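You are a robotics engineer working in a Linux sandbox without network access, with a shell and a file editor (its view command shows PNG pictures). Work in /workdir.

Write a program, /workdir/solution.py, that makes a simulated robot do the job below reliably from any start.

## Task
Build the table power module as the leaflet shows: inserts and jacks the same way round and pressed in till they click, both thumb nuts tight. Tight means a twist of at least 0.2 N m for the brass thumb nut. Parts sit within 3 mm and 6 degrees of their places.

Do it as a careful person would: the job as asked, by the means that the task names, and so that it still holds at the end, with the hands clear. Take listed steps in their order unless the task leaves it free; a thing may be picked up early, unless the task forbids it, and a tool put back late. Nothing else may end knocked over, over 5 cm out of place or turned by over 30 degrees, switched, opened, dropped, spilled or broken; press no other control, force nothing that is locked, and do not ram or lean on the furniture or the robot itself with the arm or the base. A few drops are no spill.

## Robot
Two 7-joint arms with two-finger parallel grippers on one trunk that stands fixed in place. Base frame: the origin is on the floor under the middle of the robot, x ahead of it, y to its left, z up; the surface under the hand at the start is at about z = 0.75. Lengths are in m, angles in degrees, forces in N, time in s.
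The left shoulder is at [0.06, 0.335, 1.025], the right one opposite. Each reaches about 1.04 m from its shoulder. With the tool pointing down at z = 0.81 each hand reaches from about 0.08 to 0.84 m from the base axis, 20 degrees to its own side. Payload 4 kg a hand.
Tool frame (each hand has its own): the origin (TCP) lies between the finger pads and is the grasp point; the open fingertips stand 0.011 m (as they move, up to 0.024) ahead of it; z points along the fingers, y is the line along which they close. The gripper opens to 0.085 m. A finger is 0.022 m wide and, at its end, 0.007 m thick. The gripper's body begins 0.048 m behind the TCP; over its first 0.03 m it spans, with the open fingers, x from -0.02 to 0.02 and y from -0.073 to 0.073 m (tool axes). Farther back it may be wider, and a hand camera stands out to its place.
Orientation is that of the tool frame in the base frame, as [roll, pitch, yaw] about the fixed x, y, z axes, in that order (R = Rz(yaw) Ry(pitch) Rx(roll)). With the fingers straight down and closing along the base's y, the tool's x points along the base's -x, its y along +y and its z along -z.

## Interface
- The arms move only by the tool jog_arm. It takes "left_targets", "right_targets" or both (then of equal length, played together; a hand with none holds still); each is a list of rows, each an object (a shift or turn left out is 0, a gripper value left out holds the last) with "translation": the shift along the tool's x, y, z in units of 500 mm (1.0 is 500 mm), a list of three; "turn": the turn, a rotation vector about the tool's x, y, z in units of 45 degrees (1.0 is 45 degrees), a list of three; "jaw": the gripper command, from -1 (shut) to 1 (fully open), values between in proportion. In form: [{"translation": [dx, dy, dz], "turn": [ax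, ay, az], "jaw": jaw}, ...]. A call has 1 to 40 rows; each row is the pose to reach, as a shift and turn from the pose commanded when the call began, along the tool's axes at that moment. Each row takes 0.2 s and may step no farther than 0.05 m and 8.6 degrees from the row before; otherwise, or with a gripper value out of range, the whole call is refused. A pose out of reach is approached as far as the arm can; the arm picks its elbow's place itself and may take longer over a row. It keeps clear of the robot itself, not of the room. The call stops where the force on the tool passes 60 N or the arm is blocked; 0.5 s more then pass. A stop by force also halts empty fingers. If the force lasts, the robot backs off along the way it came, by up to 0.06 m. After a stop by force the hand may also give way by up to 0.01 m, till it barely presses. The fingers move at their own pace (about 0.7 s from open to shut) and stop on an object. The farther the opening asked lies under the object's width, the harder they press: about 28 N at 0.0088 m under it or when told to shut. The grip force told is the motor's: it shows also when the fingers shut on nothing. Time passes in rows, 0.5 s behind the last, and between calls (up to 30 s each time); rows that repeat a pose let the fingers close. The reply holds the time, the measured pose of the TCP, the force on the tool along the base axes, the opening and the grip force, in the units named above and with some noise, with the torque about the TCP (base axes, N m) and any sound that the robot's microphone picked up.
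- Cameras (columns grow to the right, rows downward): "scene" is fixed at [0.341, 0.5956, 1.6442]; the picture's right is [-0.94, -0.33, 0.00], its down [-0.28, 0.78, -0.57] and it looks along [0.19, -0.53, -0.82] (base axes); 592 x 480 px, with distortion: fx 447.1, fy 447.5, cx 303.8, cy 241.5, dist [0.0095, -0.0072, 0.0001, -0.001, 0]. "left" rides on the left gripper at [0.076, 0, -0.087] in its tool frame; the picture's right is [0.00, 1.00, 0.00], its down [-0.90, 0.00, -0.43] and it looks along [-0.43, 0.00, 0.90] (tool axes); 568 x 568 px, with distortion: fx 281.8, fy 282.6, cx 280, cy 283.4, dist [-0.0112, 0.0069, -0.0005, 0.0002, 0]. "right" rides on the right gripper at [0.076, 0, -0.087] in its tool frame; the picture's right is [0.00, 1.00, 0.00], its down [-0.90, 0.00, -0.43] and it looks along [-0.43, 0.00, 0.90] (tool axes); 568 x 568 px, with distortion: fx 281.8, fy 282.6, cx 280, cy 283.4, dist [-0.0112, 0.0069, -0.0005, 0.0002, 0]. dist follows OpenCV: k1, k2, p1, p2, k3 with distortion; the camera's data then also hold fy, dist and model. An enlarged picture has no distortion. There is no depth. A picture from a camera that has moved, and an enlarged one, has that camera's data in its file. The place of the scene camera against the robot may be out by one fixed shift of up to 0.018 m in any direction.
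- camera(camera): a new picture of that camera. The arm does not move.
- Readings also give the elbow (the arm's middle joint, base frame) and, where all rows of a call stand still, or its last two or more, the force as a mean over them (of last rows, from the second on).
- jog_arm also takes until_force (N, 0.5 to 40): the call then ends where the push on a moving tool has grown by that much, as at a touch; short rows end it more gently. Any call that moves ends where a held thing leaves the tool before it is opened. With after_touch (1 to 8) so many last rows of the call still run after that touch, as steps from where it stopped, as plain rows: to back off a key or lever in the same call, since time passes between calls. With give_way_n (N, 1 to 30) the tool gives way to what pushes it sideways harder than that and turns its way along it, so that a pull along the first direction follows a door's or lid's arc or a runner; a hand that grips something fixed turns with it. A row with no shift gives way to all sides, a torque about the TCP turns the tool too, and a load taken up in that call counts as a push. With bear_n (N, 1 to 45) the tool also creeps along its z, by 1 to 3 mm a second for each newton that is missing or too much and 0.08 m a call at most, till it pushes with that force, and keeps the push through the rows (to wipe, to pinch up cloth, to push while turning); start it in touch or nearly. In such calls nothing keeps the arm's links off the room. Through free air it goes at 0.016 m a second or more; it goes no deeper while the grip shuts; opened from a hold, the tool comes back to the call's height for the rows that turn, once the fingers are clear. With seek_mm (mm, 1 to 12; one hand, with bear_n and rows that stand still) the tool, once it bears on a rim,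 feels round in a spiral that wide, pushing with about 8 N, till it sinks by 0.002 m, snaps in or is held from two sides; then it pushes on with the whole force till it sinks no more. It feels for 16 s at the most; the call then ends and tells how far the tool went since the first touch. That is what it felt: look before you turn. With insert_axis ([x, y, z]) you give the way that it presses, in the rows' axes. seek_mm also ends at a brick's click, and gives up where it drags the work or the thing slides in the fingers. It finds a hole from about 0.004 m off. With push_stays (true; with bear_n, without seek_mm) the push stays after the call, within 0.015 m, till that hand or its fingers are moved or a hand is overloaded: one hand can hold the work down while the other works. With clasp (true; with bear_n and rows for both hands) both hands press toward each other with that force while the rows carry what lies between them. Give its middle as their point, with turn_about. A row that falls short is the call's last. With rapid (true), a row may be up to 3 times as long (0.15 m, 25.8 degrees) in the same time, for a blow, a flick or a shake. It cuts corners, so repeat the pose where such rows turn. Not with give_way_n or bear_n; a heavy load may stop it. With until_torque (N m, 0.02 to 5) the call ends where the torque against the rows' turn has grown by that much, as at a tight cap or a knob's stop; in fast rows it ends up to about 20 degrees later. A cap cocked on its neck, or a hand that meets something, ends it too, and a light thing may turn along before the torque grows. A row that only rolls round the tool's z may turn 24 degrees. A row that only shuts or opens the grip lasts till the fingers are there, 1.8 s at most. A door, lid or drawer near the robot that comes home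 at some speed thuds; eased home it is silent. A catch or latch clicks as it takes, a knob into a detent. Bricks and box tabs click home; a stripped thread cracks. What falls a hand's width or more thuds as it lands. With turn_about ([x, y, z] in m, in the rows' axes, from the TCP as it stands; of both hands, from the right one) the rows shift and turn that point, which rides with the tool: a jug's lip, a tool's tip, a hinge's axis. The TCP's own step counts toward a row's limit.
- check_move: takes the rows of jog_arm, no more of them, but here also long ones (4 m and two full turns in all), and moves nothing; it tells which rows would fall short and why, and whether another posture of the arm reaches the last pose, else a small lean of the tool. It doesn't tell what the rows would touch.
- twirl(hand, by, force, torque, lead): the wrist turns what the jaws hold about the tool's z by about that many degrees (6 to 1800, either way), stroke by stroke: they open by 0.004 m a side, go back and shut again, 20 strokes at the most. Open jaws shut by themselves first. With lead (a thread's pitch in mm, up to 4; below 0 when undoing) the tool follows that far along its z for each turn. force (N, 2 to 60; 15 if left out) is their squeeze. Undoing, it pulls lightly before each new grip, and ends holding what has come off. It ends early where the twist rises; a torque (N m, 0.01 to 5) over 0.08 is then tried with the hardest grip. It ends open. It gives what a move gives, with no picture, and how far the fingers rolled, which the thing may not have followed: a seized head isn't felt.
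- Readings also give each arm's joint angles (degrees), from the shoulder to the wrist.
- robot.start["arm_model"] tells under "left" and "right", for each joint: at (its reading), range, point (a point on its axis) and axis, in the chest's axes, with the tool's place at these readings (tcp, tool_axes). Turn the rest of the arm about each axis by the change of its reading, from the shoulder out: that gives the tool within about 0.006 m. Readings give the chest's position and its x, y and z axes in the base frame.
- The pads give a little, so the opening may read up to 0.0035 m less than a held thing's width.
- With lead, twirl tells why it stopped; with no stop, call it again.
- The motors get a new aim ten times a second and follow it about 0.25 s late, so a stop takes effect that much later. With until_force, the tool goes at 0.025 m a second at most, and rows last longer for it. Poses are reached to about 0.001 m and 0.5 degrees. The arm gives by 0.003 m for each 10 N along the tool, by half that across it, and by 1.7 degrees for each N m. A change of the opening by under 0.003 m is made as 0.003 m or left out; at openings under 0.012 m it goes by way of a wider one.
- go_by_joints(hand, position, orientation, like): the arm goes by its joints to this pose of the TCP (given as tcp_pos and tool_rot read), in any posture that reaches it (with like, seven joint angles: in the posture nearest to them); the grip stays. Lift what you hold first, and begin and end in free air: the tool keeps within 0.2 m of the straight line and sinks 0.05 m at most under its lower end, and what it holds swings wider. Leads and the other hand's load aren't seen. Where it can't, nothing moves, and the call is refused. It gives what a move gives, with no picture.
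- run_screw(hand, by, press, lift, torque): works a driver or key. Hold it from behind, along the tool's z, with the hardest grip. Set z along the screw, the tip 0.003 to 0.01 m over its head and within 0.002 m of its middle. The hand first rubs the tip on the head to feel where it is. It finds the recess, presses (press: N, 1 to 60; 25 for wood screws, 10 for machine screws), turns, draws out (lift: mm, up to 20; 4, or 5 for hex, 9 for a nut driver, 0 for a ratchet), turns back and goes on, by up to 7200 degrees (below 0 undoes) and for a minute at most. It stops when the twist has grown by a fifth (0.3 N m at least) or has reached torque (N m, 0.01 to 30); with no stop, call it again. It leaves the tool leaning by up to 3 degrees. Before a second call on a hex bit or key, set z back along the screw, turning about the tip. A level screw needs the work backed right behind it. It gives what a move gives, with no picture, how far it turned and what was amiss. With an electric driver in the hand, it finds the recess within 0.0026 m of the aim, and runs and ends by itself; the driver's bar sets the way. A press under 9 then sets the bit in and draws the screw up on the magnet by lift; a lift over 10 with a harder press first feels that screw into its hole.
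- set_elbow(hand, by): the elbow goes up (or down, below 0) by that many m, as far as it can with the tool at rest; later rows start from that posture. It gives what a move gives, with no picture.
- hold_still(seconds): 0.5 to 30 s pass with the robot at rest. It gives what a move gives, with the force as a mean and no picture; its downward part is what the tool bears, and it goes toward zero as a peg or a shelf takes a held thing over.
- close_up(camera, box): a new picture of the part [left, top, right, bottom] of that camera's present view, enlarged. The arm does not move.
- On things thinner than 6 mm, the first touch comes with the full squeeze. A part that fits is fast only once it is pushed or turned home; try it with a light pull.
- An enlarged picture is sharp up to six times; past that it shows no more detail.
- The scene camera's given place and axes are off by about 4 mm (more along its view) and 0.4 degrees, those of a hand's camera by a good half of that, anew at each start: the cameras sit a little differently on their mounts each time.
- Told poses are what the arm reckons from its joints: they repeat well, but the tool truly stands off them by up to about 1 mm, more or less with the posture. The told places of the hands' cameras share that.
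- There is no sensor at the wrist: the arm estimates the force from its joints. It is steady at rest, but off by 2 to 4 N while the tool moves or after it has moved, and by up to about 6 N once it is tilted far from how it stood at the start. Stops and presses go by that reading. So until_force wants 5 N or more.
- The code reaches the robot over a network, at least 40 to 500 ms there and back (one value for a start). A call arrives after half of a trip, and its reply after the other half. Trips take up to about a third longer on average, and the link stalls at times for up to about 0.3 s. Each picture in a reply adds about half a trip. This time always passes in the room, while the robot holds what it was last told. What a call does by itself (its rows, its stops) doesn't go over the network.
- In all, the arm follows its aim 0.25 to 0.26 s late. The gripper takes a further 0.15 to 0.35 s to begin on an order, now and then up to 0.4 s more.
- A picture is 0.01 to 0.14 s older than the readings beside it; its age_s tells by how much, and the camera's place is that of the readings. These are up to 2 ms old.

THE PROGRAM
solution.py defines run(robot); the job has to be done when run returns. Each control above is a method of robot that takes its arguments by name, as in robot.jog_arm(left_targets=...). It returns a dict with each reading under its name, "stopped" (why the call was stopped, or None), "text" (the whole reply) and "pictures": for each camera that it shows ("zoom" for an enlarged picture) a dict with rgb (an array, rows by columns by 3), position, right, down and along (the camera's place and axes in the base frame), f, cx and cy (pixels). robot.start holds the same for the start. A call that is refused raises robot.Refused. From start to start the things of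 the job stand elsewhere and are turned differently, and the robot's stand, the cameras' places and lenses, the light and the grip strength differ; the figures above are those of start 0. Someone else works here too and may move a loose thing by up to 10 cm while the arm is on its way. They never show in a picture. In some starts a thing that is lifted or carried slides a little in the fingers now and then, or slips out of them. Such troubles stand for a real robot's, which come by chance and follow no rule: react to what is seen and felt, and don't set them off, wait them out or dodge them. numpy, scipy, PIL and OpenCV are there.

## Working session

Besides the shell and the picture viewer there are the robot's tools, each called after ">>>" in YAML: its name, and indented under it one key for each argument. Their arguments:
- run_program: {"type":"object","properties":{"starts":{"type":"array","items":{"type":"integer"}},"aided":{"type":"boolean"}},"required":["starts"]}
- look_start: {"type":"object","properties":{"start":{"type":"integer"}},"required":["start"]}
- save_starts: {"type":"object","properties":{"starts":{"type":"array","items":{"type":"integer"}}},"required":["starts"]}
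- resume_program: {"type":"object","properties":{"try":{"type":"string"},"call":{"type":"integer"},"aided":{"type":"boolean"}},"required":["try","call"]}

Start 0 reads:
clock: 0.0
left_tcp_pos: [0.4211, 0.1841, 1.0796]
left_tool_rot: [179.9, -0.1, 179.9]
left_ft_force: [0.0, 0.0, 0.0]
left_torque: [0.0, 0.0, 0.0]
left_grip_width: 0.0853
left_grip_force: 0.1
left_joint angles: [-0.9, 13.0, -29.0, 87.3, 6.4, 81.5, 151.6]
left_elbow: [0.1512, 0.338, 1.436]
right_tcp_pos: [0.496, -0.2216, 1.0177]
right_tool_rot: [-180.0, 0.1, 180.0]
right_ft_force: [0.0, 0.0, 0.0]
right_torque: [0.0, 0.0, 0.0]
right_grip_width: 0.0853
right_grip_force: 0.1
right_joint angles: [-22.9, 32.7, -61.3, 84.9, 28.8, 79.3, 140.2]
right_elbow: [0.262, -0.4249, 1.3819]
chest position: [0.0001, 0.0, 1.0248]
chest axes: [[1.0, 0.0, 0.0], [0.0, 1.0, 0.0], [0.0, 0.0, 1.0]]
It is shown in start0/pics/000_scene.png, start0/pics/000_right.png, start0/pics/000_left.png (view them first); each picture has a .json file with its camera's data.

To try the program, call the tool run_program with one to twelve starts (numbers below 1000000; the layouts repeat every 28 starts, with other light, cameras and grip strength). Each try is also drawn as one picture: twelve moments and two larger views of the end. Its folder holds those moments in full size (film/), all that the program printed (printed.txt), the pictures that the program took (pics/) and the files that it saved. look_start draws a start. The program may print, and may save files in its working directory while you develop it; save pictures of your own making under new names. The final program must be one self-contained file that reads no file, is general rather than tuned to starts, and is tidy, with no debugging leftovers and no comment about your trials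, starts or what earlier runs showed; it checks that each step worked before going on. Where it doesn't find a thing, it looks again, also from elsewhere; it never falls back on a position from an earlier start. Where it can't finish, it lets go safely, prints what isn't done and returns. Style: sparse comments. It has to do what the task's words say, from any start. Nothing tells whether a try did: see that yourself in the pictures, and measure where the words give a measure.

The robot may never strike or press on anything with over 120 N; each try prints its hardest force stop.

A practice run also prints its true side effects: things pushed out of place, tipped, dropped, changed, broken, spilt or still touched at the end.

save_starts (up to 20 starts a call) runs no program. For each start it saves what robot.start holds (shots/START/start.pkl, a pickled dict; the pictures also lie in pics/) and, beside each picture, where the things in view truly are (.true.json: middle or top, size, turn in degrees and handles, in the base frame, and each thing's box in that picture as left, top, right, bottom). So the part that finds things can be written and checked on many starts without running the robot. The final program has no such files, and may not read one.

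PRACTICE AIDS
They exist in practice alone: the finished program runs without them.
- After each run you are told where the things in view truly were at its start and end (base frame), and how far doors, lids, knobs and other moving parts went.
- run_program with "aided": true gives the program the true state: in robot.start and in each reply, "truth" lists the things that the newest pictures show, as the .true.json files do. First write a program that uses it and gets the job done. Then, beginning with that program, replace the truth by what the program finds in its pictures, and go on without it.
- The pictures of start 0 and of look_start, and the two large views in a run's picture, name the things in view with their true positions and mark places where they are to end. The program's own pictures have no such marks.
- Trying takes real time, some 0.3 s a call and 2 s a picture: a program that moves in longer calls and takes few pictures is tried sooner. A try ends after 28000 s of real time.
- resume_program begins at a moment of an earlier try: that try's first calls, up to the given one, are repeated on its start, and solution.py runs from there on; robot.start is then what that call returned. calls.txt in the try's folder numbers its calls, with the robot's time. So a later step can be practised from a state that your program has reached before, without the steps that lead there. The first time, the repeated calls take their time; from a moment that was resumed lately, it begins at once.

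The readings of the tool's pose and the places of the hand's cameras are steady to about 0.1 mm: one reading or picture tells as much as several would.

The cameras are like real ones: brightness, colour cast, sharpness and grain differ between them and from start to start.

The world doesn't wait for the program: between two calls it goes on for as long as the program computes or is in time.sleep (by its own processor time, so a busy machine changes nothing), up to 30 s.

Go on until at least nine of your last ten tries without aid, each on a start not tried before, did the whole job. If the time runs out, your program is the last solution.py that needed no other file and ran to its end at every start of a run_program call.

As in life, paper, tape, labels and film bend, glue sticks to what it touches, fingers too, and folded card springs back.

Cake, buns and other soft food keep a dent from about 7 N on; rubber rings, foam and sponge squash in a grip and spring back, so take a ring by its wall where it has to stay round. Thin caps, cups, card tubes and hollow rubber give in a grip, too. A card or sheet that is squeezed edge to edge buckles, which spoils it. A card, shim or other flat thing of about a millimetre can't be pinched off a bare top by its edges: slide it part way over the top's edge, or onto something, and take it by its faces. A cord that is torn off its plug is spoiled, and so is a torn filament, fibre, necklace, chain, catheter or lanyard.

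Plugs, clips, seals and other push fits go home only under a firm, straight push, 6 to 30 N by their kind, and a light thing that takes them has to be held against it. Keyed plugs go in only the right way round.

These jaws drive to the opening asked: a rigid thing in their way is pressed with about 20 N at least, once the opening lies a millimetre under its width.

```bash
cd /workdir; ls -laR . | head -60; nproc; free -g; python3 -c "import cv2, numpy, scipy; print(cv2.__version__, numpy.__version__, scipy.__version__)"
```

```text
.:
total 16
drwxr-xr-x  4 agent agent 4096 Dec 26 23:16 .
drwxr-xr-x 22 root  root  4096 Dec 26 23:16 ..
drwxr-xr-x  2 agent agent 4096 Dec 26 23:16 pics
drwxr-xr-x  3 agent agent 4096 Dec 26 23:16 start0

./pics:
total 8
drwxr-xr-x 2 agent agent 4096 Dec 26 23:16 .
drwxr-xr-x 4 agent agent 4096 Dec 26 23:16 ..

./start0:
total 12
drwxr-xr-x 3 agent agent 4096 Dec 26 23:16 .
drwxr-xr-x 4 agent agent 4096 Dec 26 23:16 ..
drwxr-xr-x 2 agent agent 4096 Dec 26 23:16 pics

./start0/pics:
total 1232
drwxr-xr-x 2 agent agent   4096 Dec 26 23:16 .
drwxr-xr-x 3 agent agent   4096 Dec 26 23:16 ..
-rw-r--r-- 1 agent agent    274 Jan  1  1970 000_left.json
-rw-r--r-- 1 agent agent 376722 Jan  1  1970 000_left.png
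-rw-r--r-- 1 agent agent    275 Jan  1  1970 000_right.json
-rw-r--r-- 1 agent agent 473456 Jan  1  1970 000_right.png
-rw-r--r-- 1 agent agent    276 Jan  1  1970 000_scene.json
-rw-r--r-- 1 agent agent 386858 Jan  1  1970 000_scene.png
2
               total        used        free      shared  buff/cache   available
Mem:               3           0           3           0           0           3
Swap:              0           0           0
4.12.0 2.3.5 1.16.1
```

View /workdir/start0/pics/000_scene.png

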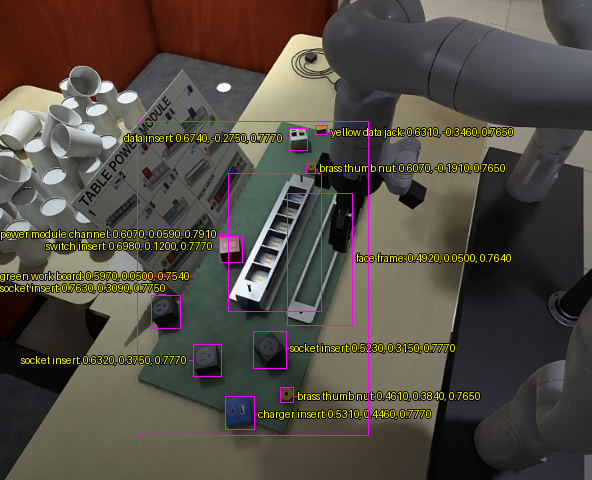

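View /workdir/start0/pics/000_right.png

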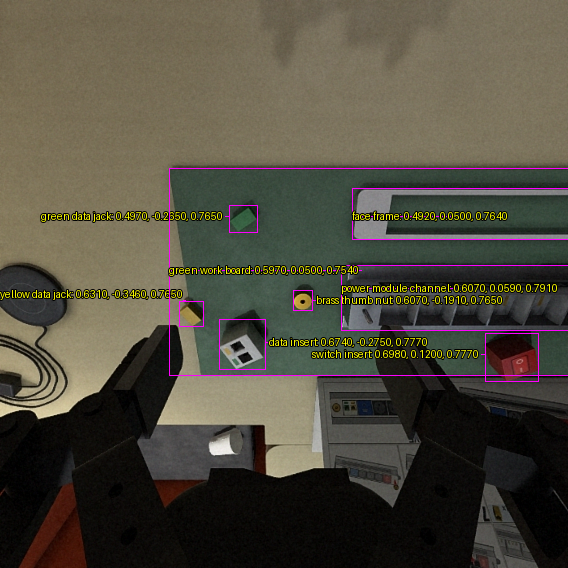

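View /workdir/start0/pics/000_left.png

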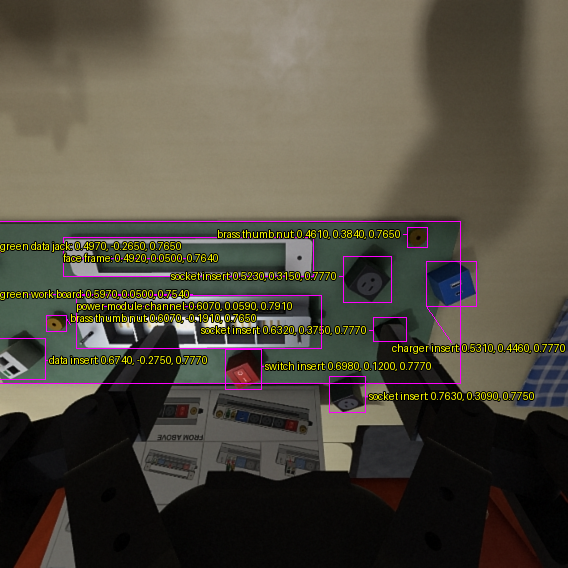

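>>> save_starts:
  starts: [0,1,2,3,4,5,6,7,8,9,10,11,12,13]

```text
shots/0: start.pkl, pics/000_scene.true.json, pics/000_right.true.json, pics/000_left.true.json
shots/1: start.pkl, pics/000_scene.true.json, pics/000_right.true.json, pics/000_left.true.json
shots/2: start.pkl, pics/000_scene.true.json, pics/000_right.true.json, pics/000_left.true.json
shots/3: start.pkl, pics/000_scene.true.json, pics/000_right.true.json, pics/000_left.true.json
shots/4: start.pkl, pics/000_scene.true.json, pics/000_right.true.json, pics/000_left.true.json
shots/5: start.pkl, pics/000_scene.true.json, pics/000_right.true.json, pics/000_left.true.json
shots/6: start.pkl, pics/000_scene.true.json, pics/000_right.true.json, pics/000_left.true.json
shots/7: start.pkl, pics/000_scene.true.json, pics/000_right.true.json, pics/000_left.true.json
shots/8: start.pkl, pics/000_scene.true.json, pics/000_right.true.json, pics/000_left.true.json
shots/9: start.pkl, pics/000_scene.true.json, pics/000_right.true.json, pics/000_left.true.json
shots/10: start.pkl, pics/000_scene.true.json, pics/000_right.true.json, pics/000_left.true.json
shots/11: start.pkl, pics/000_scene.true.json, pics/000_right.true.json, pics/000_left.true.json
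shots/12: start.pkl, pics/000_scene.true.json, pics/000_right.true.json, pics/000_left.true.json
shots/13: start.pkl, pics/000_scene.true.json, pics/000_right.true.json, pics/000_left.true.json
```

```bash
cd /workdir; cat start0/pics/*.json; ls -R . | head -80
```

```text
{"position": [0.3455, 0.1839, 1.1675], "right": [0.0021, 1.0, 0.0011], "down": [0.9035, -0.0023, 0.4285], "along": [0.4285, 0.0001, -0.9035], "f": 281.8, "cx": 280.0, "cy": 283.4, "fy": 282.6, "dist": [-0.0112, 0.0069, -0.0005, 0.0002, 0], "model": "radial", "age_s": 0.119}{"position": [0.4193, -0.2209, 1.1042], "right": [0.0003, 1.0, 0.0004], "down": [0.9021, -0.0005, 0.4316], "along": [0.4316, 0.0001, -0.9021], "f": 281.8, "cx": 280.0, "cy": 283.4, "fy": 282.6, "dist": [-0.0112, 0.0069, -0.0005, 0.0002, 0], "model": "radial", "age_s": 0.105}{"position": [0.341, 0.5956, 1.6442], "right": [-0.9427, -0.3335, 0.0], "down": [-0.2751, 0.7775, -0.5655], "along": [0.1886, -0.5331, -0.8248], "f": 447.1, "cx": 303.8, "cy": 241.5, "fy": 447.5, "dist": [0.0095, -0.0072, 0.0001, -0.001, 0], "model": "radial", "age_s": 0.093}.:
pics
shots
start0

./pics:

./shots:
0
1
10
11
12
13
2
3
4
5
6
7
8
9

./shots/0:
pics
start.pkl

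./shots/0/pics:
000_left.json
000_left.png
000_left.true.json
000_right.json
000_right.png
000_right.true.json
000_scene.json
000_scene.png
000_scene.true.json

./shots/1:
pics
start.pkl

./shots/1/pics:
000_left.json
000_left.png
000_left.true.json
000_right.json
000_right.png
000_right.true.json
000_scene.json
000_scene.png
000_scene.true.json

./shots/10:
pics
start.pkl

./shots/10/pics:
000_left.json
000_left.png
000_left.true.json
000_right.json
000_right.png
000_right.true.json
000_scene.json
000_scene.png
000_scene.true.json

./shots/11:
pics
start.pkl

./shots/11/pics:
000_left.json
000_left.png
000_left.true.json
000_right.json
000_right.png
000_right.true.json
000_scene.json
```

>>> save_starts:
  starts: [14,15,16,17,18,19,20,21,22,23,24,25,26,27]

```text
shots/14: start.pkl, pics/000_scene.true.json, pics/000_right.true.json, pics/000_left.true.json
shots/15: start.pkl, pics/000_scene.true.json, pics/000_right.true.json, pics/000_left.true.json
shots/16: start.pkl, pics/000_scene.true.json, pics/000_right.true.json, pics/000_left.true.json
shots/17: start.pkl, pics/000_scene.true.json, pics/000_right.true.json, pics/000_left.true.json
shots/18: start.pkl, pics/000_scene.true.json, pics/000_right.true.json, pics/000_left.true.json
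shots/19: start.pkl, pics/000_scene.true.json, pics/000_right.true.json, pics/000_left.true.json
shots/20: start.pkl, pics/000_scene.true.json, pics/000_right.true.json, pics/000_left.true.json
shots/21: start.pkl, pics/000_scene.true.json, pics/000_right.true.json, pics/000_left.true.json
shots/22: start.pkl, pics/000_scene.true.json, pics/000_right.true.json, pics/000_left.true.json
shots/23: start.pkl, pics/000_scene.true.json, pics/000_right.true.json, pics/000_left.true.json
shots/24: start.pkl, pics/000_scene.true.json, pics/000_right.true.json, pics/000_left.true.json
shots/25: start.pkl, pics/000_scene.true.json, pics/000_right.true.json, pics/000_left.true.json
shots/26: start.pkl, pics/000_scene.true.json, pics/000_right.true.json, pics/000_left.true.json
shots/27: start.pkl, pics/000_scene.true.json, pics/000_right.true.json, pics/000_left.true.json
```

```bash
cd /workdir; cat shots/0/pics/000_scene.true.json; echo; cat shots/0/pics/000_right.true.json; echo; python3 -c "
import pickle
s=pickle.load(open('shots/0/start.pkl','rb'))
for k,v in s.items():
    if k=='pictures':
        for c,p in v.items(): print(c,{a:(b if a!='rgb' else b.shape) for a,b in p.items()})
    else: print(k,':',v)
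"
```

```text
{"time_s": 0.0, "things": [{"name": "face frame", "centre": [0.492, 0.05, 0.764], "size": [0.364, 0.058, 0.012], "yaw": -90.0, "tilt": 0, "foot_top_z": [0.758, 0.77], "box": [287, 193, 352, 325]}, {"name": "switch insert", "centre": [0.698, 0.12, 0.777], "size": [0.045, 0.045, 0.038], "yaw": -63.0, "tilt": 0, "foot_top_z": [0.758, 0.796], "box": [219, 236, 242, 262]}, {"name": "socket insert", "centre": [0.632, 0.375, 0.777], "size": [0.045, 0.045, 0.038], "yaw": -59.0, "tilt": 0, "foot_top_z": [0.758, 0.796], "box": [193, 344, 221, 376]}, {"name": "socket insert", "centre": [0.763, 0.309, 0.775], "size": [0.045, 0.045, 0.038], "yaw": -55.0, "tilt": 13, "foot_top_z": [0.75, 0.8], "box": [151, 295, 180, 328]}, {"name": "socket insert", "centre": [0.523, 0.315, 0.777], "size": [0.045, 0.045, 0.038], "yaw": -121.0, "tilt": 0, "foot_top_z": [0.758, 0.796], "box": [253, 331, 286, 368]}, {"name": "charger insert", "centre": [0.531, 0.446, 0.777], "size": [0.045, 0.045, 0.038], "yaw": 119.0, "tilt": 0, "foot_top_z": [0.758, 0.796], "box": [225, 396, 254, 429]}, {"name": "data insert", "centre": [0.674, -0.275, 0.777], "size": [0.045, 0.045, 0.038], "yaw": 29.0, "tilt": 0, "foot_top_z": [0.758, 0.796], "box": [289, 128, 307, 150]}, {"name": "yellow data jack", "centre": [0.631, -0.346, 0.765], "size": [0.015, 0.017, 0.028], "yaw": -116.0, "tilt": 90, "foot_top_z": [0.758, 0.773], "box": [315, 125, 327, 134]}, {"name": "green data jack", "centre": [0.497, -0.265, 0.765], "size": [0.015, 0.017, 0.028], "yaw": -60.0, "tilt": 90, "foot_top_z": [0.758, 0.773]}, {"name": "brass thumb nut", "centre": [0.461, 0.384, 0.765], "size": [0.026, 0.026, 0.015], "yaw": -110.0, "tilt": 0, "foot_top_z": [0.758, 0.773], "box": [280, 387, 293, 402]}, {"name": "brass thumb nut", "centre":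 [0.607, -0.191, 0.765], "size": [0.026, 0.026, 0.015], "yaw": -131.0, "tilt": 0, "foot_top_z": [0.758, 0.773], "box": [306, 163, 315, 173]}, {"name": "power module channel", "centre": [0.607, 0.059, 0.791], "size": [0.382, 0.096, 0.066], "yaw": -90.0, "tilt": 0, "foot_top_z": [0.758, 0.824], "box": [228, 173, 321, 311]}, {"name": "green work board", "centre": [0.597, 0.05, 0.754], "size": [0.8, 0.31, 0.008], "yaw": -90.0, "tilt": 0, "foot_top_z": [0.75, 0.758], "box": [137, 121, 368, 435]}]}
{"time_s": 0.0, "things": [{"name": "face frame", "centre": [0.492, 0.05, 0.764], "size": [0.364, 0.058, 0.012], "yaw": -90.0, "tilt": 0, "foot_top_z": [0.758, 0.77], "box": [352, 188, 569, 239]}, {"name": "switch insert", "centre": [0.698, 0.12, 0.777], "size": [0.045, 0.045, 0.038], "yaw": -63.0, "tilt": 0, "foot_top_z": [0.758, 0.796], "box": [485, 333, 538, 381]}, {"name": "socket insert", "centre": [0.632, 0.375, 0.777], "size": [0.045, 0.045, 0.038], "yaw": -59.0, "tilt": 0, "foot_top_z": [0.758, 0.796]}, {"name": "socket insert", "centre": [0.763, 0.309, 0.775], "size": [0.045, 0.045, 0.038], "yaw": -55.0, "tilt": 13, "foot_top_z": [0.75, 0.8]}, {"name": "socket insert", "centre": [0.523, 0.315, 0.777], "size": [0.045, 0.045, 0.038], "yaw": -121.0, "tilt": 0, "foot_top_z": [0.758, 0.796]}, {"name": "charger insert", "centre": [0.531, 0.446, 0.777], "size": [0.045, 0.045, 0.038], "yaw": 119.0, "tilt": 0, "foot_top_z": [0.758, 0.796]}, {"name": "data insert", "centre": [0.674, -0.275, 0.777], "size": [0.045, 0.045, 0.038], "yaw": 29.0, "tilt": 0, "foot_top_z": [0.758, 0.796], "box": [219, 319, 265, 369]}, {"name": "yellow data jack", "centre": [0.631, -0.346, 0.765], "size": [0.015, 0.017, 0.028], "yaw": -116.0, "tilt": 90, "foot_top_z": [0.758, 0.773], "box": [179, 301, 203, 326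]}, {"name": "green data jack", "centre": [0.497, -0.265, 0.765], "size": [0.015, 0.017, 0.028], "yaw": -60.0, "tilt": 90, "foot_top_z": [0.758, 0.773], "box": [229, 205, 257, 232]}, {"name": "brass thumb nut", "centre": [0.461, 0.384, 0.765], "size": [0.026, 0.026, 0.015], "yaw": -110.0, "tilt": 0, "foot_top_z": [0.758, 0.773]}, {"name": "brass thumb nut", "centre": [0.607, -0.191, 0.765], "size": [0.026, 0.026, 0.015], "yaw": -131.0, "tilt": 0, "foot_top_z": [0.758, 0.773], "box": [293, 290, 312, 310]}, {"name": "power module channel", "centre": [0.607, 0.059, 0.791], "size": [0.382, 0.096, 0.066], "yaw": -90.0, "tilt": 0, "foot_top_z": [0.758, 0.824], "box": [341, 265, 569, 330]}, {"name": "green work board", "centre": [0.597, 0.05, 0.754], "size": [0.8, 0.31, 0.008], "yaw": -90.0, "tilt": 0, "foot_top_z": [0.75, 0.758], "box": [169, 168, 570, 375]}]}
stopped : None
text : clock: 0.0
left_tcp_pos: [0.4211, 0.1841, 1.0796]
left_tool_rot: [179.9, -0.1, 179.9]
left_ft_force: [0.0, 0.0, 0.0]
left_torque: [0.0, 0.0, 0.0]
left_grip_width: 0.0853
left_grip_force: 0.1
left_joint angles: [-0.9, 13.0, -29.0, 87.3, 6.4, 81.5, 151.6]
left_elbow: [0.1512, 0.338, 1.436]
right_tcp_pos: [0.496, -0.2216, 1.0177]
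right_tool_rot: [-180.0, 0.1, 180.0]
right_ft_force: [0.0, 0.0, 0.0]
right_torque: [0.0, 0.0, 0.0]
right_grip_width: 0.0853
right_grip_force: 0.1
right_joint angles: [-22.9, 32.7, -61.3, 84.9, 28.8, 79.3, 140.2]
right_elbow: [0.262, -0.4249, 1.3819]
chest position: [0.0001, 0.0, 1.0248]
chest axes: [[1.0, 0.0, 0.0], [0.0, 1.0, 0.0], [0.0, 0.0, 1.0]]
clock : 0.0
left_tcp_pos : [0.4211, 0.1841, 1.0796]
left_tool_rot : [179.9, -0.1, 179.9]
left_ft_force : [0.0, 0.0, 0.0]
left_torque : [0.0, 0.0, 0.0]
left_grip_width : 0.0853
left_grip_force : 0.1
left_joint angles : [-0.9, 13.0, -29.0, 87.3, 6.4, 81.5, 151.6]
left_elbow : [0.1512, 0.338, 1.436]
right_tcp_pos : [0.496, -0.2216, 1.0177]
right_tool_rot : [-180.0, 0.1, 180.0]
right_ft_force : [0.0, 0.0, 0.0]
right_torque : [0.0, 0.0, 0.0]
right_grip_width : 0.0853
right_grip_force : 0.1
right_joint angles : [-22.9, 32.7, -61.3, 84.9, 28.8, 79.3, 140.2]
right_elbow : [0.262, -0.4249, 1.3819]
chest position : [0.0001, 0.0, 1.0248]
chest axes : [[1.0, 0.0, 0.0], [0.0, 1.0, 0.0], [0.0, 0.0, 1.0]]
scene {'position': array([0.341 , 0.5956, 1.6442]), 'right': array([-0.9427, -0.3335,  0.    ]), 'down': array([-0.2751,  0.7775, -0.5655]), 'along': array([ 0.1886, -0.5331, -0.8248]), 'f': 447.1, 'cx': 303.8, 'cy': 241.5, 'fy': 447.5, 'dist': array([ 0.0095, -0.0072,  0.0001, -0.001 ,  0.    ]), 'model': 'radial', 'age_s': 0.093, 'rgb': (480, 592, 3)}
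right {'position': array([ 0.4193, -0.2209,  1.1042]), 'right': array([3.e-04, 1.e+00, 4.e-04]), 'down': array([ 9.021e-01, -5.000e-04,  4.316e-01]), 'along': array([ 4.316e-01,  1.000e-04, -9.021e-01]), 'f': 281.8, 'cx': 280.0, 'cy': 283.4, 'fy': 282.6, 'dist': array([-0.0112,  0.0069, -0.0005,  0.0002,  0.    ]), 'model': 'radial', 'age_s': 0.105, 'rgb': (568, 568, 3)}
left {'position': array([0.3455, 0.1839, 1.1675]), 'right': array([0.0021, 1.    , 0.0011]), 'down': array([ 0.9035, -0.0023,  0.4285]), 'along': array([ 4.285e-01,  1.000e-04, -9.035e-01]), 'f': 281.8, 'cx': 280.0, 'cy': 283.4, 'fy': 282.6, 'dist': array([-0.0112,  0.0069, -0.0005,  0.0002,  0.    ]), 'model': 'radial', 'age_s': 0.119, 'rgb': (568, 568, 3)}
arm_model : {'left': {'at': [-0.9, 12.98, -29.01, 87.28, 6.35, 81.51, 151.64], 'range': [[-175.0, 175.0], [-126.0, 126.0], [-175.0, 175.0], [2.0, 145.0], [-175.0, 175.0], [-117.0, 117.0], [-175.0, 175.0]], 'point': [[0.06, 0.33, -0.1284], [0.0599, 0.3354, 0.0], [0.1071, 0.3425, 0.205], [0.1514, 0.3376, 0.4107], [0.3297, 0.2339, 0.3802], [0.4217, 0.1838, 0.3643], [0.4213, 0.1839, 0.1968]], 'axis': [[0.0, 0.0, -1.0], [-0.0157, 0.9999, 0.0], [0.2246, 0.0035, 0.9745], [0.4588, 0.8819, -0.1089], [0.8694, -0.4708, -0.1499], [0.4762, 0.8793, 0.0005], [-0.0017, 0.0015, -1.0]], 'slides': [False, False, False, False, False, False, False], 'tcp': [0.4211, 0.1841, 0.0548], 'tool_axes': [[-1.0, 0.0015, 0.0017], [0.0015, 1.0, 0.0015], [-0.0017, 0.0015, -1.0]]}, 'right': {'at': [-22.92, 32.68, -61.29, 84.93, 28.85, 79.3, 140.2], 'range': [[-175.0, 175.0], [-126.0, 126.0], [-175.0, 175.0], [2.0, 145.0], [-175.0, 175.0], [-117.0, 117.0], [-175.0, 175.0]], 'point': [[0.06, -0.33, -0.1284], [0.0579, -0.335, 0.0], [0.16, -0.3851, 0.1771], [0.2615, -0.4246, 0.3572], [0.4158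, -0.2888, 0.3219], [0.4956, -0.222, 0.3024], [0.4958, -0.2218, 0.1349]], 'axis': [[0.0, 0.0, 1.0], [0.3894, 0.9211, 0.0], [-0.4973, 0.2102, -0.8417], [-0.4929, 0.7299, 0.4735], [-0.7551, -0.6293, 0.1839], [-0.6403, 0.7681, -0.0008], [-0.0018, -0.0005, 1.0]], 'slides': [False, False, False, False, False, False, False], 'tcp': [0.4961, -0.2217, -0.0071], 'tool_axes': [[-1.0, -0.0002, -0.0018], [-0.0003, 1.0, 0.0005], [0.0018, 0.0005, -1.0]]}}
```

```bash
cd /workdir; mkdir -p tools view; cat > tools/summ.py <<'E'
import json,sys
for s in range(28):
    d={}
    T=json.load(open(f'shots/{s}/pics/000_scene.true.json'))['things']
    print('--',s)
    for t in T:
        print('   ',t['name'].ljust(22),t['centre'],t['size'],t['yaw'],t['tilt'],t['foot_top_z'], {k:v for k,v in t.items() if k not in('name','centre','size','yaw','tilt','foot_top_z','box')} or '')
E
python3 tools/summ.py | head -120
python3 - <<'E'
from PIL import Image
for k in range(2):
    W=Image.new('RGB',(592*3,480*3))
    for i in range(9):
        W.paste(Image.open(f'/workdir/shots/{k*9+i}/pics/000_scene.png'),((i%3)*592,(i//3)*480))
    W.save(f'/workdir/view/scenes{k}.png')
E
```

```text
-- 0
    face frame             [0.492, 0.05, 0.764] [0.364, 0.058, 0.012] -90.0 0 [0.758, 0.77] 
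    switch insert          [0.698, 0.12, 0.777] [0.045, 0.045, 0.038] -63.0 0 [0.758, 0.796] 
    socket insert          [0.632, 0.375, 0.777] [0.045, 0.045, 0.038] -59.0 0 [0.758, 0.796] 
    socket insert          [0.763, 0.309, 0.775] [0.045, 0.045, 0.038] -55.0 13 [0.75, 0.8] 
    socket insert          [0.523, 0.315, 0.777] [0.045, 0.045, 0.038] -121.0 0 [0.758, 0.796] 
    charger insert         [0.531, 0.446, 0.777] [0.045, 0.045, 0.038] 119.0 0 [0.758, 0.796] 
    data insert            [0.674, -0.275, 0.777] [0.045, 0.045, 0.038] 29.0 0 [0.758, 0.796] 
    yellow data jack       [0.631, -0.346, 0.765] [0.015, 0.017, 0.028] -116.0 90 [0.758, 0.773] 
    green data jack        [0.497, -0.265, 0.765] [0.015, 0.017, 0.028] -60.0 90 [0.758, 0.773] 
    brass thumb nut        [0.461, 0.384, 0.765] [0.026, 0.026, 0.015] -110.0 0 [0.758, 0.773] 
    brass thumb nut        [0.607, -0.191, 0.765] [0.026, 0.026, 0.015] -131.0 0 [0.758, 0.773] 
    power module channel   [0.607, 0.059, 0.791] [0.382, 0.096, 0.066] -90.0 0 [0.758, 0.824] 
    green work board       [0.597, 0.05, 0.754] [0.8, 0.31, 0.008] -90.0 0 [0.75, 0.758] 
-- 1
    face frame             [0.555, -0.088, 0.764] [0.364, 0.058, 0.012] -93.0 0 [0.758, 0.77] 
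    switch insert          [0.768, -0.059, 0.777] [0.045, 0.045, 0.038] 24.0 0 [0.758, 0.796] 
    socket insert          [0.482, 0.174, 0.775] [0.045, 0.045, 0.038] 7.0 17 [0.75, 0.8] 
    socket insert          [0.734, 0.34, 0.777] [0.045, 0.045, 0.038] -70.0 0 [0.758, 0.796] 
    socket insert          [0.621, 0.313, 0.777] [0.045, 0.045, 0.038] -144.0 0 [0.758, 0.796] 
    charger insert         [0.526, 0.286, 0.777] [0.045, 0.045, 0.038] 116.0 0 [0.758, 0.796] 
    data insert            [0.532, -0.369, 0.777] [0.045, 0.045, 0.038] -155.0 0 [0.758, 0.796] 
    yellow data jack       [0.776, -0.167, 0.765] [0.015, 0.017, 0.028] -48.0 90 [0.758, 0.773] 
    green data jack        [0.735, -0.181, 0.765] [0.015, 0.017, 0.028] -96.0 90 [0.758, 0.773] 
    brass thumb nut        [0.759, 0.279, 0.765] [0.026, 0.026, 0.015] 64.0 0 [0.758, 0.773] 
    brass thumb nut        [0.697, -0.458, 0.761] [0.026, 0.026, 0.015] -69.0 49 [0.744, 0.778] 
    power module channel   [0.657, -0.041, 0.791] [0.382, 0.096, 0.066] -90.0 0 [0.758, 0.824] 
    green work board       [0.647, -0.05, 0.754] [0.8, 0.31, 0.008] -90.0 0 [0.75, 0.758] 
-- 2
    face frame             [0.458, 0.157, 0.764] [0.364, 0.058, 0.012] -108.0 0 [0.758, 0.77] 
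    switch insert          [0.641, -0.186, 0.777] [0.045, 0.045, 0.038] 77.0 0 [0.758, 0.796] 
    socket insert          [0.695, 0.201, 0.777] [0.045, 0.045, 0.038] 78.0 0 [0.758, 0.796] 
    socket insert          [0.537, 0.498, 0.777] [0.045, 0.045, 0.038] -62.0 0 [0.758, 0.796] 
    socket insert          [0.456, 0.448, 0.777] [0.045, 0.045, 0.038] 69.0 0 [0.758, 0.796] 
    charger insert         [0.711, 0.453, 0.777] [0.045, 0.045, 0.038] -66.0 0 [0.758, 0.796] 
    data insert            [0.625, -0.268, 0.777] [0.045, 0.045, 0.038] 39.0 0 [0.758, 0.796] 
    yellow data jack       [0.498, -0.068, 0.765] [0.015, 0.017, 0.028] 57.0 90 [0.758, 0.773] 
    green data jack        [0.528, -0.151, 0.765] [0.015, 0.017, 0.028] -127.0 90 [0.758, 0.773] 
    brass thumb nut        [0.596, 0.424, 0.765] [0.026, 0.026, 0.015] -14.0 0 [0.758, 0.773] 
    brass thumb nut        [0.506, -0.297, 0.765] [0.026, 0.026, 0.015] 54.0 0 [0.758, 0.773] 
    power module channel   [0.607, 0.109, 0.791] [0.382, 0.096, 0.066] -90.0 0 [0.758, 0.824] 
    green work board       [0.597, 0.1, 0.754] [0.8, 0.31, 0.008] -90.0 0 [0.75, 0.758] 
-- 3
    face frame             [0.459, 0.094, 0.764] [0.364, 0.058, 0.012] 105.0 0 [0.758, 0.77] 
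    switch insert          [0.704, -0.076, 0.777] [0.045, 0.045, 0.038] 102.0 0 [0.758, 0.796] 
    socket insert          [0.717, 0.06, 0.777] [0.045, 0.045, 0.038] 19.0 0 [0.758, 0.796] 
    socket insert          [0.594, 0.259, 0.777] [0.045, 0.045, 0.038] 82.0 0 [0.758, 0.796] 
    socket insert          [0.729, 0.349, 0.777] [0.045, 0.045, 0.038] -145.0 0 [0.758, 0.796] 
    charger insert         [0.637, 0.322, 0.777] [0.045, 0.045, 0.038] -83.0 0 [0.758, 0.796] 
    data insert            [0.431, -0.341, 0.775] [0.045, 0.045, 0.038] 100.0 15 [0.75, 0.8] 
    yellow data jack       [0.548, -0.208, 0.765] [0.015, 0.017, 0.028] 148.0 90 [0.758, 0.773] 
    green data jack        [0.509, -0.369, 0.765] [0.015, 0.017, 0.028] -174.0 90 [0.758, 0.773] 
    brass thumb nut        [0.432, 0.312, 0.761] [0.026, 0.026, 0.015] 154.0 34 [0.745, 0.776] 
    brass thumb nut        [0.527, -0.137, 0.765] [0.026, 0.026, 0.015] -17.0 0 [0.758, 0.773] 
    power module channel   [0.607, 0.009, 0.791] [0.382, 0.096, 0.066] -90.0 0 [0.758, 0.824] 
    green work board       [0.597, 0.0, 0.754] [0.8, 0.31, 0.008] -90.0 0 [0.75, 0.758] 
-- 4
    face frame             [0.492, -0.05, 0.764] [0.364, 0.058, 0.012] -90.0 0 [0.758, 0.77] 
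    switch insert          [0.453, -0.309, 0.777] [0.045, 0.045, 0.038] -101.0 0 [0.758, 0.796] 
    socket insert          [0.696, -0.052, 0.777] [0.045, 0.045, 0.038] 10.0 0 [0.758, 0.796] 
    socket insert          [0.668, 0.338, 0.777] [0.045, 0.045, 0.038] 6.0 0 [0.758, 0.796] 
    socket insert          [0.463, 0.264, 0.777] [0.045, 0.045, 0.038] 140.0 0 [0.758, 0.796] 
    charger insert         [0.582, 0.295, 0.777] [0.045, 0.045, 0.038] -170.0 0 [0.758, 0.796] 
    data insert            [0.552, -0.362, 0.777] [0.045, 0.045, 0.038] -56.0 0 [0.758, 0.796] 
    yellow data jack       [0.692, -0.45, 0.765] [0.015, 0.017, 0.028] -88.0 90 [0.758, 0.773] 
    green data jack        [0.431, -0.143, 0.762] [0.015, 0.017, 0.028] -180.0 75 [0.75, 0.774] 
    brass thumb nut        [0.516, 0.17, 0.765] [0.026, 0.026, 0.015] -124.0 0 [0.758, 0.773] 
    brass thumb nut        [0.692, -0.379, 0.765] [0.026, 0.026, 0.015] 156.0 0 [0.758, 0.773] 
    power module channel   [0.607, -0.041, 0.791] [0.382, 0.096, 0.066] -90.0 0 [0.758, 0.824] 
    green work board       [0.597, -0.05, 0.754] [0.8, 0.31, 0.008] -90.0 0 [0.75, 0.758] 
-- 5
    face frame             [0.491, 0.182, 0.764] [0.364, 0.058, 0.012] -102.0 7 [0.75, 0.778] 
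    switch insert          [0.81, -0.118, 0.776] [0.045, 0.045, 0.038] 133.0 14 [0.749, 0.802] 
    socket insert          [0.765, 0.385, 0.777] [0.045, 0.045, 0.038] 115.0 0 [0.758, 0.796] 
    socket insert          [0.761, 0.193, 0.777] [0.045, 0.045, 0.038] 51.0 0 [0.758, 0.796] 
    socket insert          [0.578, 0.56, 0.775] [0.045, 0.045, 0.038] -151.0 13 [0.75, 0.801] 
    charger insert         [0.496, 0.483, 0.777] [0.045, 0.045, 0.038] -56.0 0 [0.758, 0.796] 
    data insert            [0.533, -0.063, 0.777] [0.045, 0.045, 0.038] -18.0 0 [0.758, 0.796] 
    yellow data jack       [0.555, -0.247, 0.765] [0.015, 0.017, 0.028] -81.0 90 [0.758, 0.773] 
    green data jack        [0.483, -0.097, 0.763] [0.015, 0.017, 0.028] -180.0 108 [0.75, 0.775] 
    brass thumb nut        [0.789, 0.503, 0.765] [0.026, 0.026, 0.015] 74.0 0 [0.758, 0.773] 
    brass thumb nut        [0.624, -0.239, 0.765] [0.026, 0.026, 0.015] 151.0 0 [0.758, 0.773] 
    power module channel   [0.657, 0.159, 0.791] [0.382, 0.096, 0.066] -90.0 0 [0.758, 0.824] 
    green work board       [0.647, 0.15, 0.754] [0.8, 0.31, 0.008] -90.0 0 [0.75, 0.758] 
-- 6
    face frame             [0.466, 0.082, 0.764] [0.364, 0.058, 0.012] -87.0 0 [0.758, 0.77] 
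    switch insert          [0.601, -0.197, 0.777] [0.045, 0.045, 0.038] 177.0 0 [0.758, 0.796] 
    socket insert          [0.709, 0.334, 0.777] [0.045, 0.045, 0.038] -161.0 0 [0.758, 0.796] 
    socket insert          [0.538, 0.419, 0.777] [0.045, 0.045, 0.038] -149.0 0 [0.758, 0.796] 
    socket insert          [0.701, 0.233, 0.777] [0.045, 0.045, 0.038] -84.0 0 [0.758, 0.796] 
    charger insert         [0.576, 0.326, 0.777] [0.045, 0.045, 0.038] 12.0 0 [0.758, 0.796] 
    data insert            [0.449, -0.156, 0.777] [0.045, 0.045, 0.038] 88.0 0 [0.758, 0.796] 
    yellow data jack       [0.527, -0.173, 0.765] [0.015, 0.017, 0.028] -173.0 90 [0.758, 0.773] 
    green data jack        [0.499, -0.281, 0.765] [0.015, 0.017, 0.028] -163.0 90 [0.758, 0.773] 
    brass thumb nut        [0.459, 0.334, 0.765] [0.026, 0.026, 0.015] 18.0 0 [0.758, 0.773] 
    brass thumb nut        [0.5, -0.229, 0.765] [0.026, 0.026, 0.015] -54.0 0 [0.758, 0.773] 
    power module channel   [0.607, 0.059, 0.791] [0.382, 0.096, 0.066] -90.0 0 [0.758, 0.824] 
    green work board       [0.597, 0.05, 0.754] [0.8, 0.31, 0.008] -90.0 0 [0.75, 0.758] 
    power module leaflet   [0.857, 0.05, 0.883] [0.42, 0.193, 0.265] -90.0 0 [0.75, 1.015] 
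    wireless charging pad  [0.61, -0.575, 0.755] [0.096, 0.096, 0.01] -90.0 0 [0.75, 0.76] 
-- 7
    face frame             [0.492, -0.05, 0.764] [0.364, 0.058, 0.012] -90.0 0 [0.758, 0.77] 
    switch insert          [0.761, -0.306, 0.775] [0.045, 0.045, 0.038] 27.0 14 [0.75, 0.801] 
    socket insert          [0.697, 0.079, 0.777] [0.045, 0.045, 0.038] 110.0 0 [0.758, 0.796] 
    socket insert          [0.632, 0.329, 0.777] [0.045, 0.045, 0.038] -141.0 0 [0.758, 0.796] 
    socket insert          [0.471, 0.284, 0.777] [0.045, 0.045, 0.038] -131.0 0 [0.758, 0.796] 
    charger insert         [0.766, 0.227, 0.774] [0.045, 0.045, 0.038] 111.0 12 [0.75, 0.799] 
    data insert            [0.626, -0.343, 0.777] [0.045, 0.045, 0.038] 81.0 0 [0.758, 0.796] 
    yellow data jack       [0.725, -0.147, 0.765] [0.015, 0.017, 0.028] -170.0 90 [0.758, 0.773] 
    green data jack        [0.523, -0.269, 0.765] [0.015, 0.017, 0.028] 109.0 90 [0.758, 0.773] 
    brass thumb nut        [0.497, 0.357, 0.761] [0.026, 0.026, 0.015] -68.0 48 [0.744, 0.778] 
    brass thumb nut        [0.584, -0.266, 0.765] [0.026, 0.026, 0.015] 16.0 0 [0.758, 0.773] 
    power module channel   [0.607, -0.041, 0.791] [0.382, 0.096, 0.066] -90.0 0 [0.758, 0.824] 
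    green work board       [0.597, -0.05, 0.754] [0.8, 0.31, 0.008] -90.0 0 [0.75, 0.758] 
    power module leaflet   [0.857, -0.05, 0.883] [0.42, 0.193, 0.265] -90.0 0 [0.75, 1.015] 
-- 8
    face frame             [0.492, 0.1, 0.764] [0.364, 0.058, 0.012] -90.0 0 [0.758, 0.77] 
    switch insert          [0.715, -0.075, 0.777] [0.045, 0.045, 0.038] -30.0 0 [0.758, 0.796] 
    socket insert          [0.708, 0.295, 0.777] [0.045, 0.045, 0.038] -74.0 0 [0.758, 0.796] 
    socket insert          [0.511, 0.495, 0.777] [0.045, 0.045, 0.038] -2.0 0 [0.758, 0.796] Traceback (most recent call last):
  File "/workdir/tools/summ.py", line 7, in <module>
    print('   ',t['name'].ljust(22),t['centre'],t['size'],t['yaw'],t['tilt'],t['foot_top_z'], {k:v for k,v in t.items() if k not in('name','centre','size','yaw','tilt','foot_top_z','box')} or '')
    ~~~~~^^^^^^^^^^^^^^^^^^^^^^^^^^^^^^^^^^^^^^^^^^^^^^^^^^^^^^^^^^^^^^^^^^^^^^^^^^^^^^^^^^^^^^^^^^^^^^^^^^^^^^^^^^^^^^^^^^^^^^^^^^^^^^^^^^^^^^^^^^^^^^^^^^^^^^^^^^^^^^^^^^^^^^^^^^^^^^^^^^^^^^^^^^
BrokenPipeError: [Errno 32] Broken pipe
```

View /workdir/view/scenes0.png

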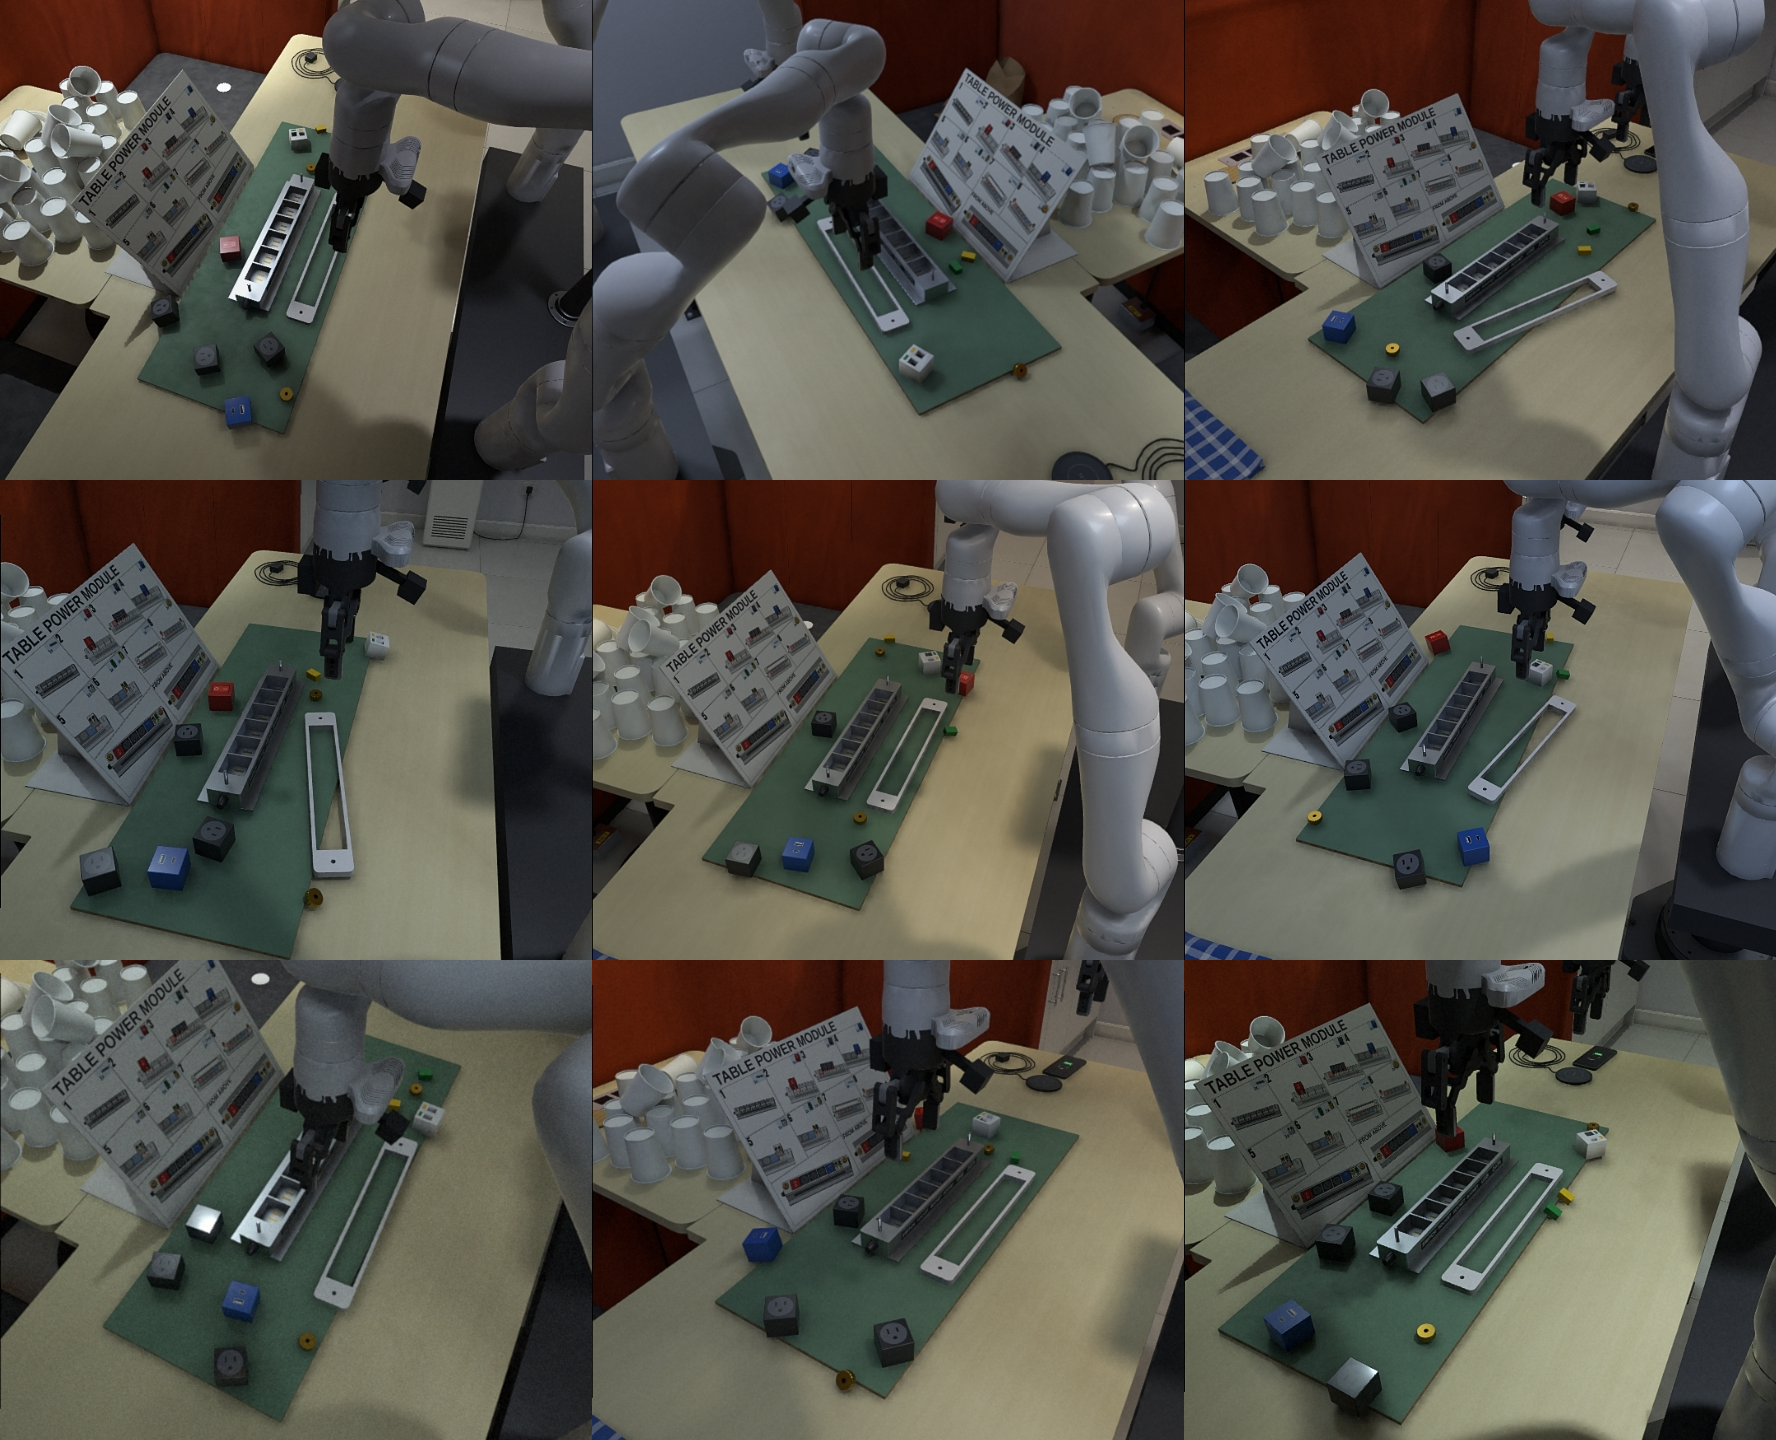

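```bash
cd /workdir; cat > tools/lib0.py <<'E'
import numpy as np, cv2, pickle, json
from scipy.spatial.transform import Rotation as Rot
def rpy(a): return Rot.from_euler('xyz',a,degrees=True).as_matrix()
def Rz(a): return Rot.from_euler('z',a,degrees=True).as_matrix()
def Ry(a): return Rot.from_euler('y',a,degrees=True).as_matrix()
def Rx(a): return Rot.from_euler('x',a,degrees=True).as_matrix()
DOWN=np.diag([-1.,1,-1])
CAMP=np.array([0.076,0,-0.087])
class Bot:
    def __init__(s,robot):
        s.r=robot; s.last=robot.start; s.n=0
    def pose(s,h): return np.array(s.last[h+'_tcp_pos']),rpy(s.last[h+'_tool_rot'])
    def rows(s,h,p,R,jaw=None,step=0.045,ang=8,hold=0):
        p0,R0=s.pose(h)
        t=R0.T@(np.array(p)-p0); w=Rot.from_matrix(R0.T@R).as_rotvec(degrees=True)
        n=int(max(1,np.ceil(np.linalg.norm(t)/step),np.ceil(np.linalg.norm(w)/ang)))
        rows=[]
        for i in list(range(1,n+1))+[n]*hold:
            r={'translation':list(map(float,t*i/n/0.5)),'turn':list(map(float,w*i/n/45))}
            if jaw is not None: r['jaw']=float(jaw)
            rows.append(r)
        return rows
    def move(s,h,p,R,jaw=None,step=0.045,ang=8,hold=0,**k):
        rows=s.rows(h,p,R,jaw,step,ang,hold)
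        s.last=s.r.jog_arm(**{h+'_targets':rows[:40]},**k)
        if len(rows)>40 and not s.last['stopped']: return s.move(h,p,R,jaw,step,ang,hold,**k)
        q,Q=s.pose(h)
        print('move',h,np.round(p,4),'err',np.round((q-p)*1000,1),round(np.degrees(Rot.from_matrix(Q.T@R).magnitude()),2),'F',s.last[h+'_ft_force'],'w',s.last[h+'_grip_width'],'J',s.last[h+'_joint angles'],s.last['stopped'],list(s.last['pictures']))
        return s.last
    def save(s,name,pic):
        cv2.imwrite(name+'.png',pic['rgb'][:,:,::-1]); pickle.dump(pic,open(name+'.pkl','wb'))
    def shot(s,h,name):
        r=s.r.camera(camera=h); p=r['pictures'][h]; s.save(name,p); return p
    def zoom(s,h,box,name):
        r=s.r.close_up(camera=h,box=[int(b) for b in box]); p=r['pictures']['zoom']; s.save(name,p); print('zoom',box,p['rgb'].shape,p['f'],p['cx'],p['cy']); return p
def project(pic,P):
    d=np.array(P)-pic['position']; z=d@pic['along']
    return np.stack([pic['cx']+pic['f']*(d@pic['right'])/z,pic['cy']+pic.get('fy',pic['f'])*(d@pic['down'])/z],-1)
E
cat tools/lib0.py > solution.py; cat >> solution.py <<'E'
def run(robot):
    b=Bot(robot)
    print(robot.start['text'])
    R=Ry(-35)@DOWN
    cam=np.array([0.55,0.05,1.05])
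    r=b.move('left',cam-R@CAMP,R)
    print(r['text'])
    p=b.shot('left','leaf')
    c=project(p,[0.83,0.05,0.883]); print(c)
    x0,y0=c[0]-190,c[1]-130
    b.zoom('left',[x0,y0,x0+380,y0+260],'leaf_all')
    for j,y in enumerate([0.19,0.095,0.0,-0.09]):
      cam=np.array([0.62,y,1.05])
      r=b.move('left',cam-R@CAMP,R)
      p=b.shot('left',f'l{j}')
      for i,(x,z) in enumerate([(0.85,0.945),(0.815,0.87),(0.785,0.79)]):
        c=project(p,[x,y+0.005,z]); h=75
        b.zoom('left',[max(0,c[0]-h),max(0,c[1]-h),c[0]+h,c[1]+h],f'leaf_{i}{j}')
E
```

```text
(no output)
```

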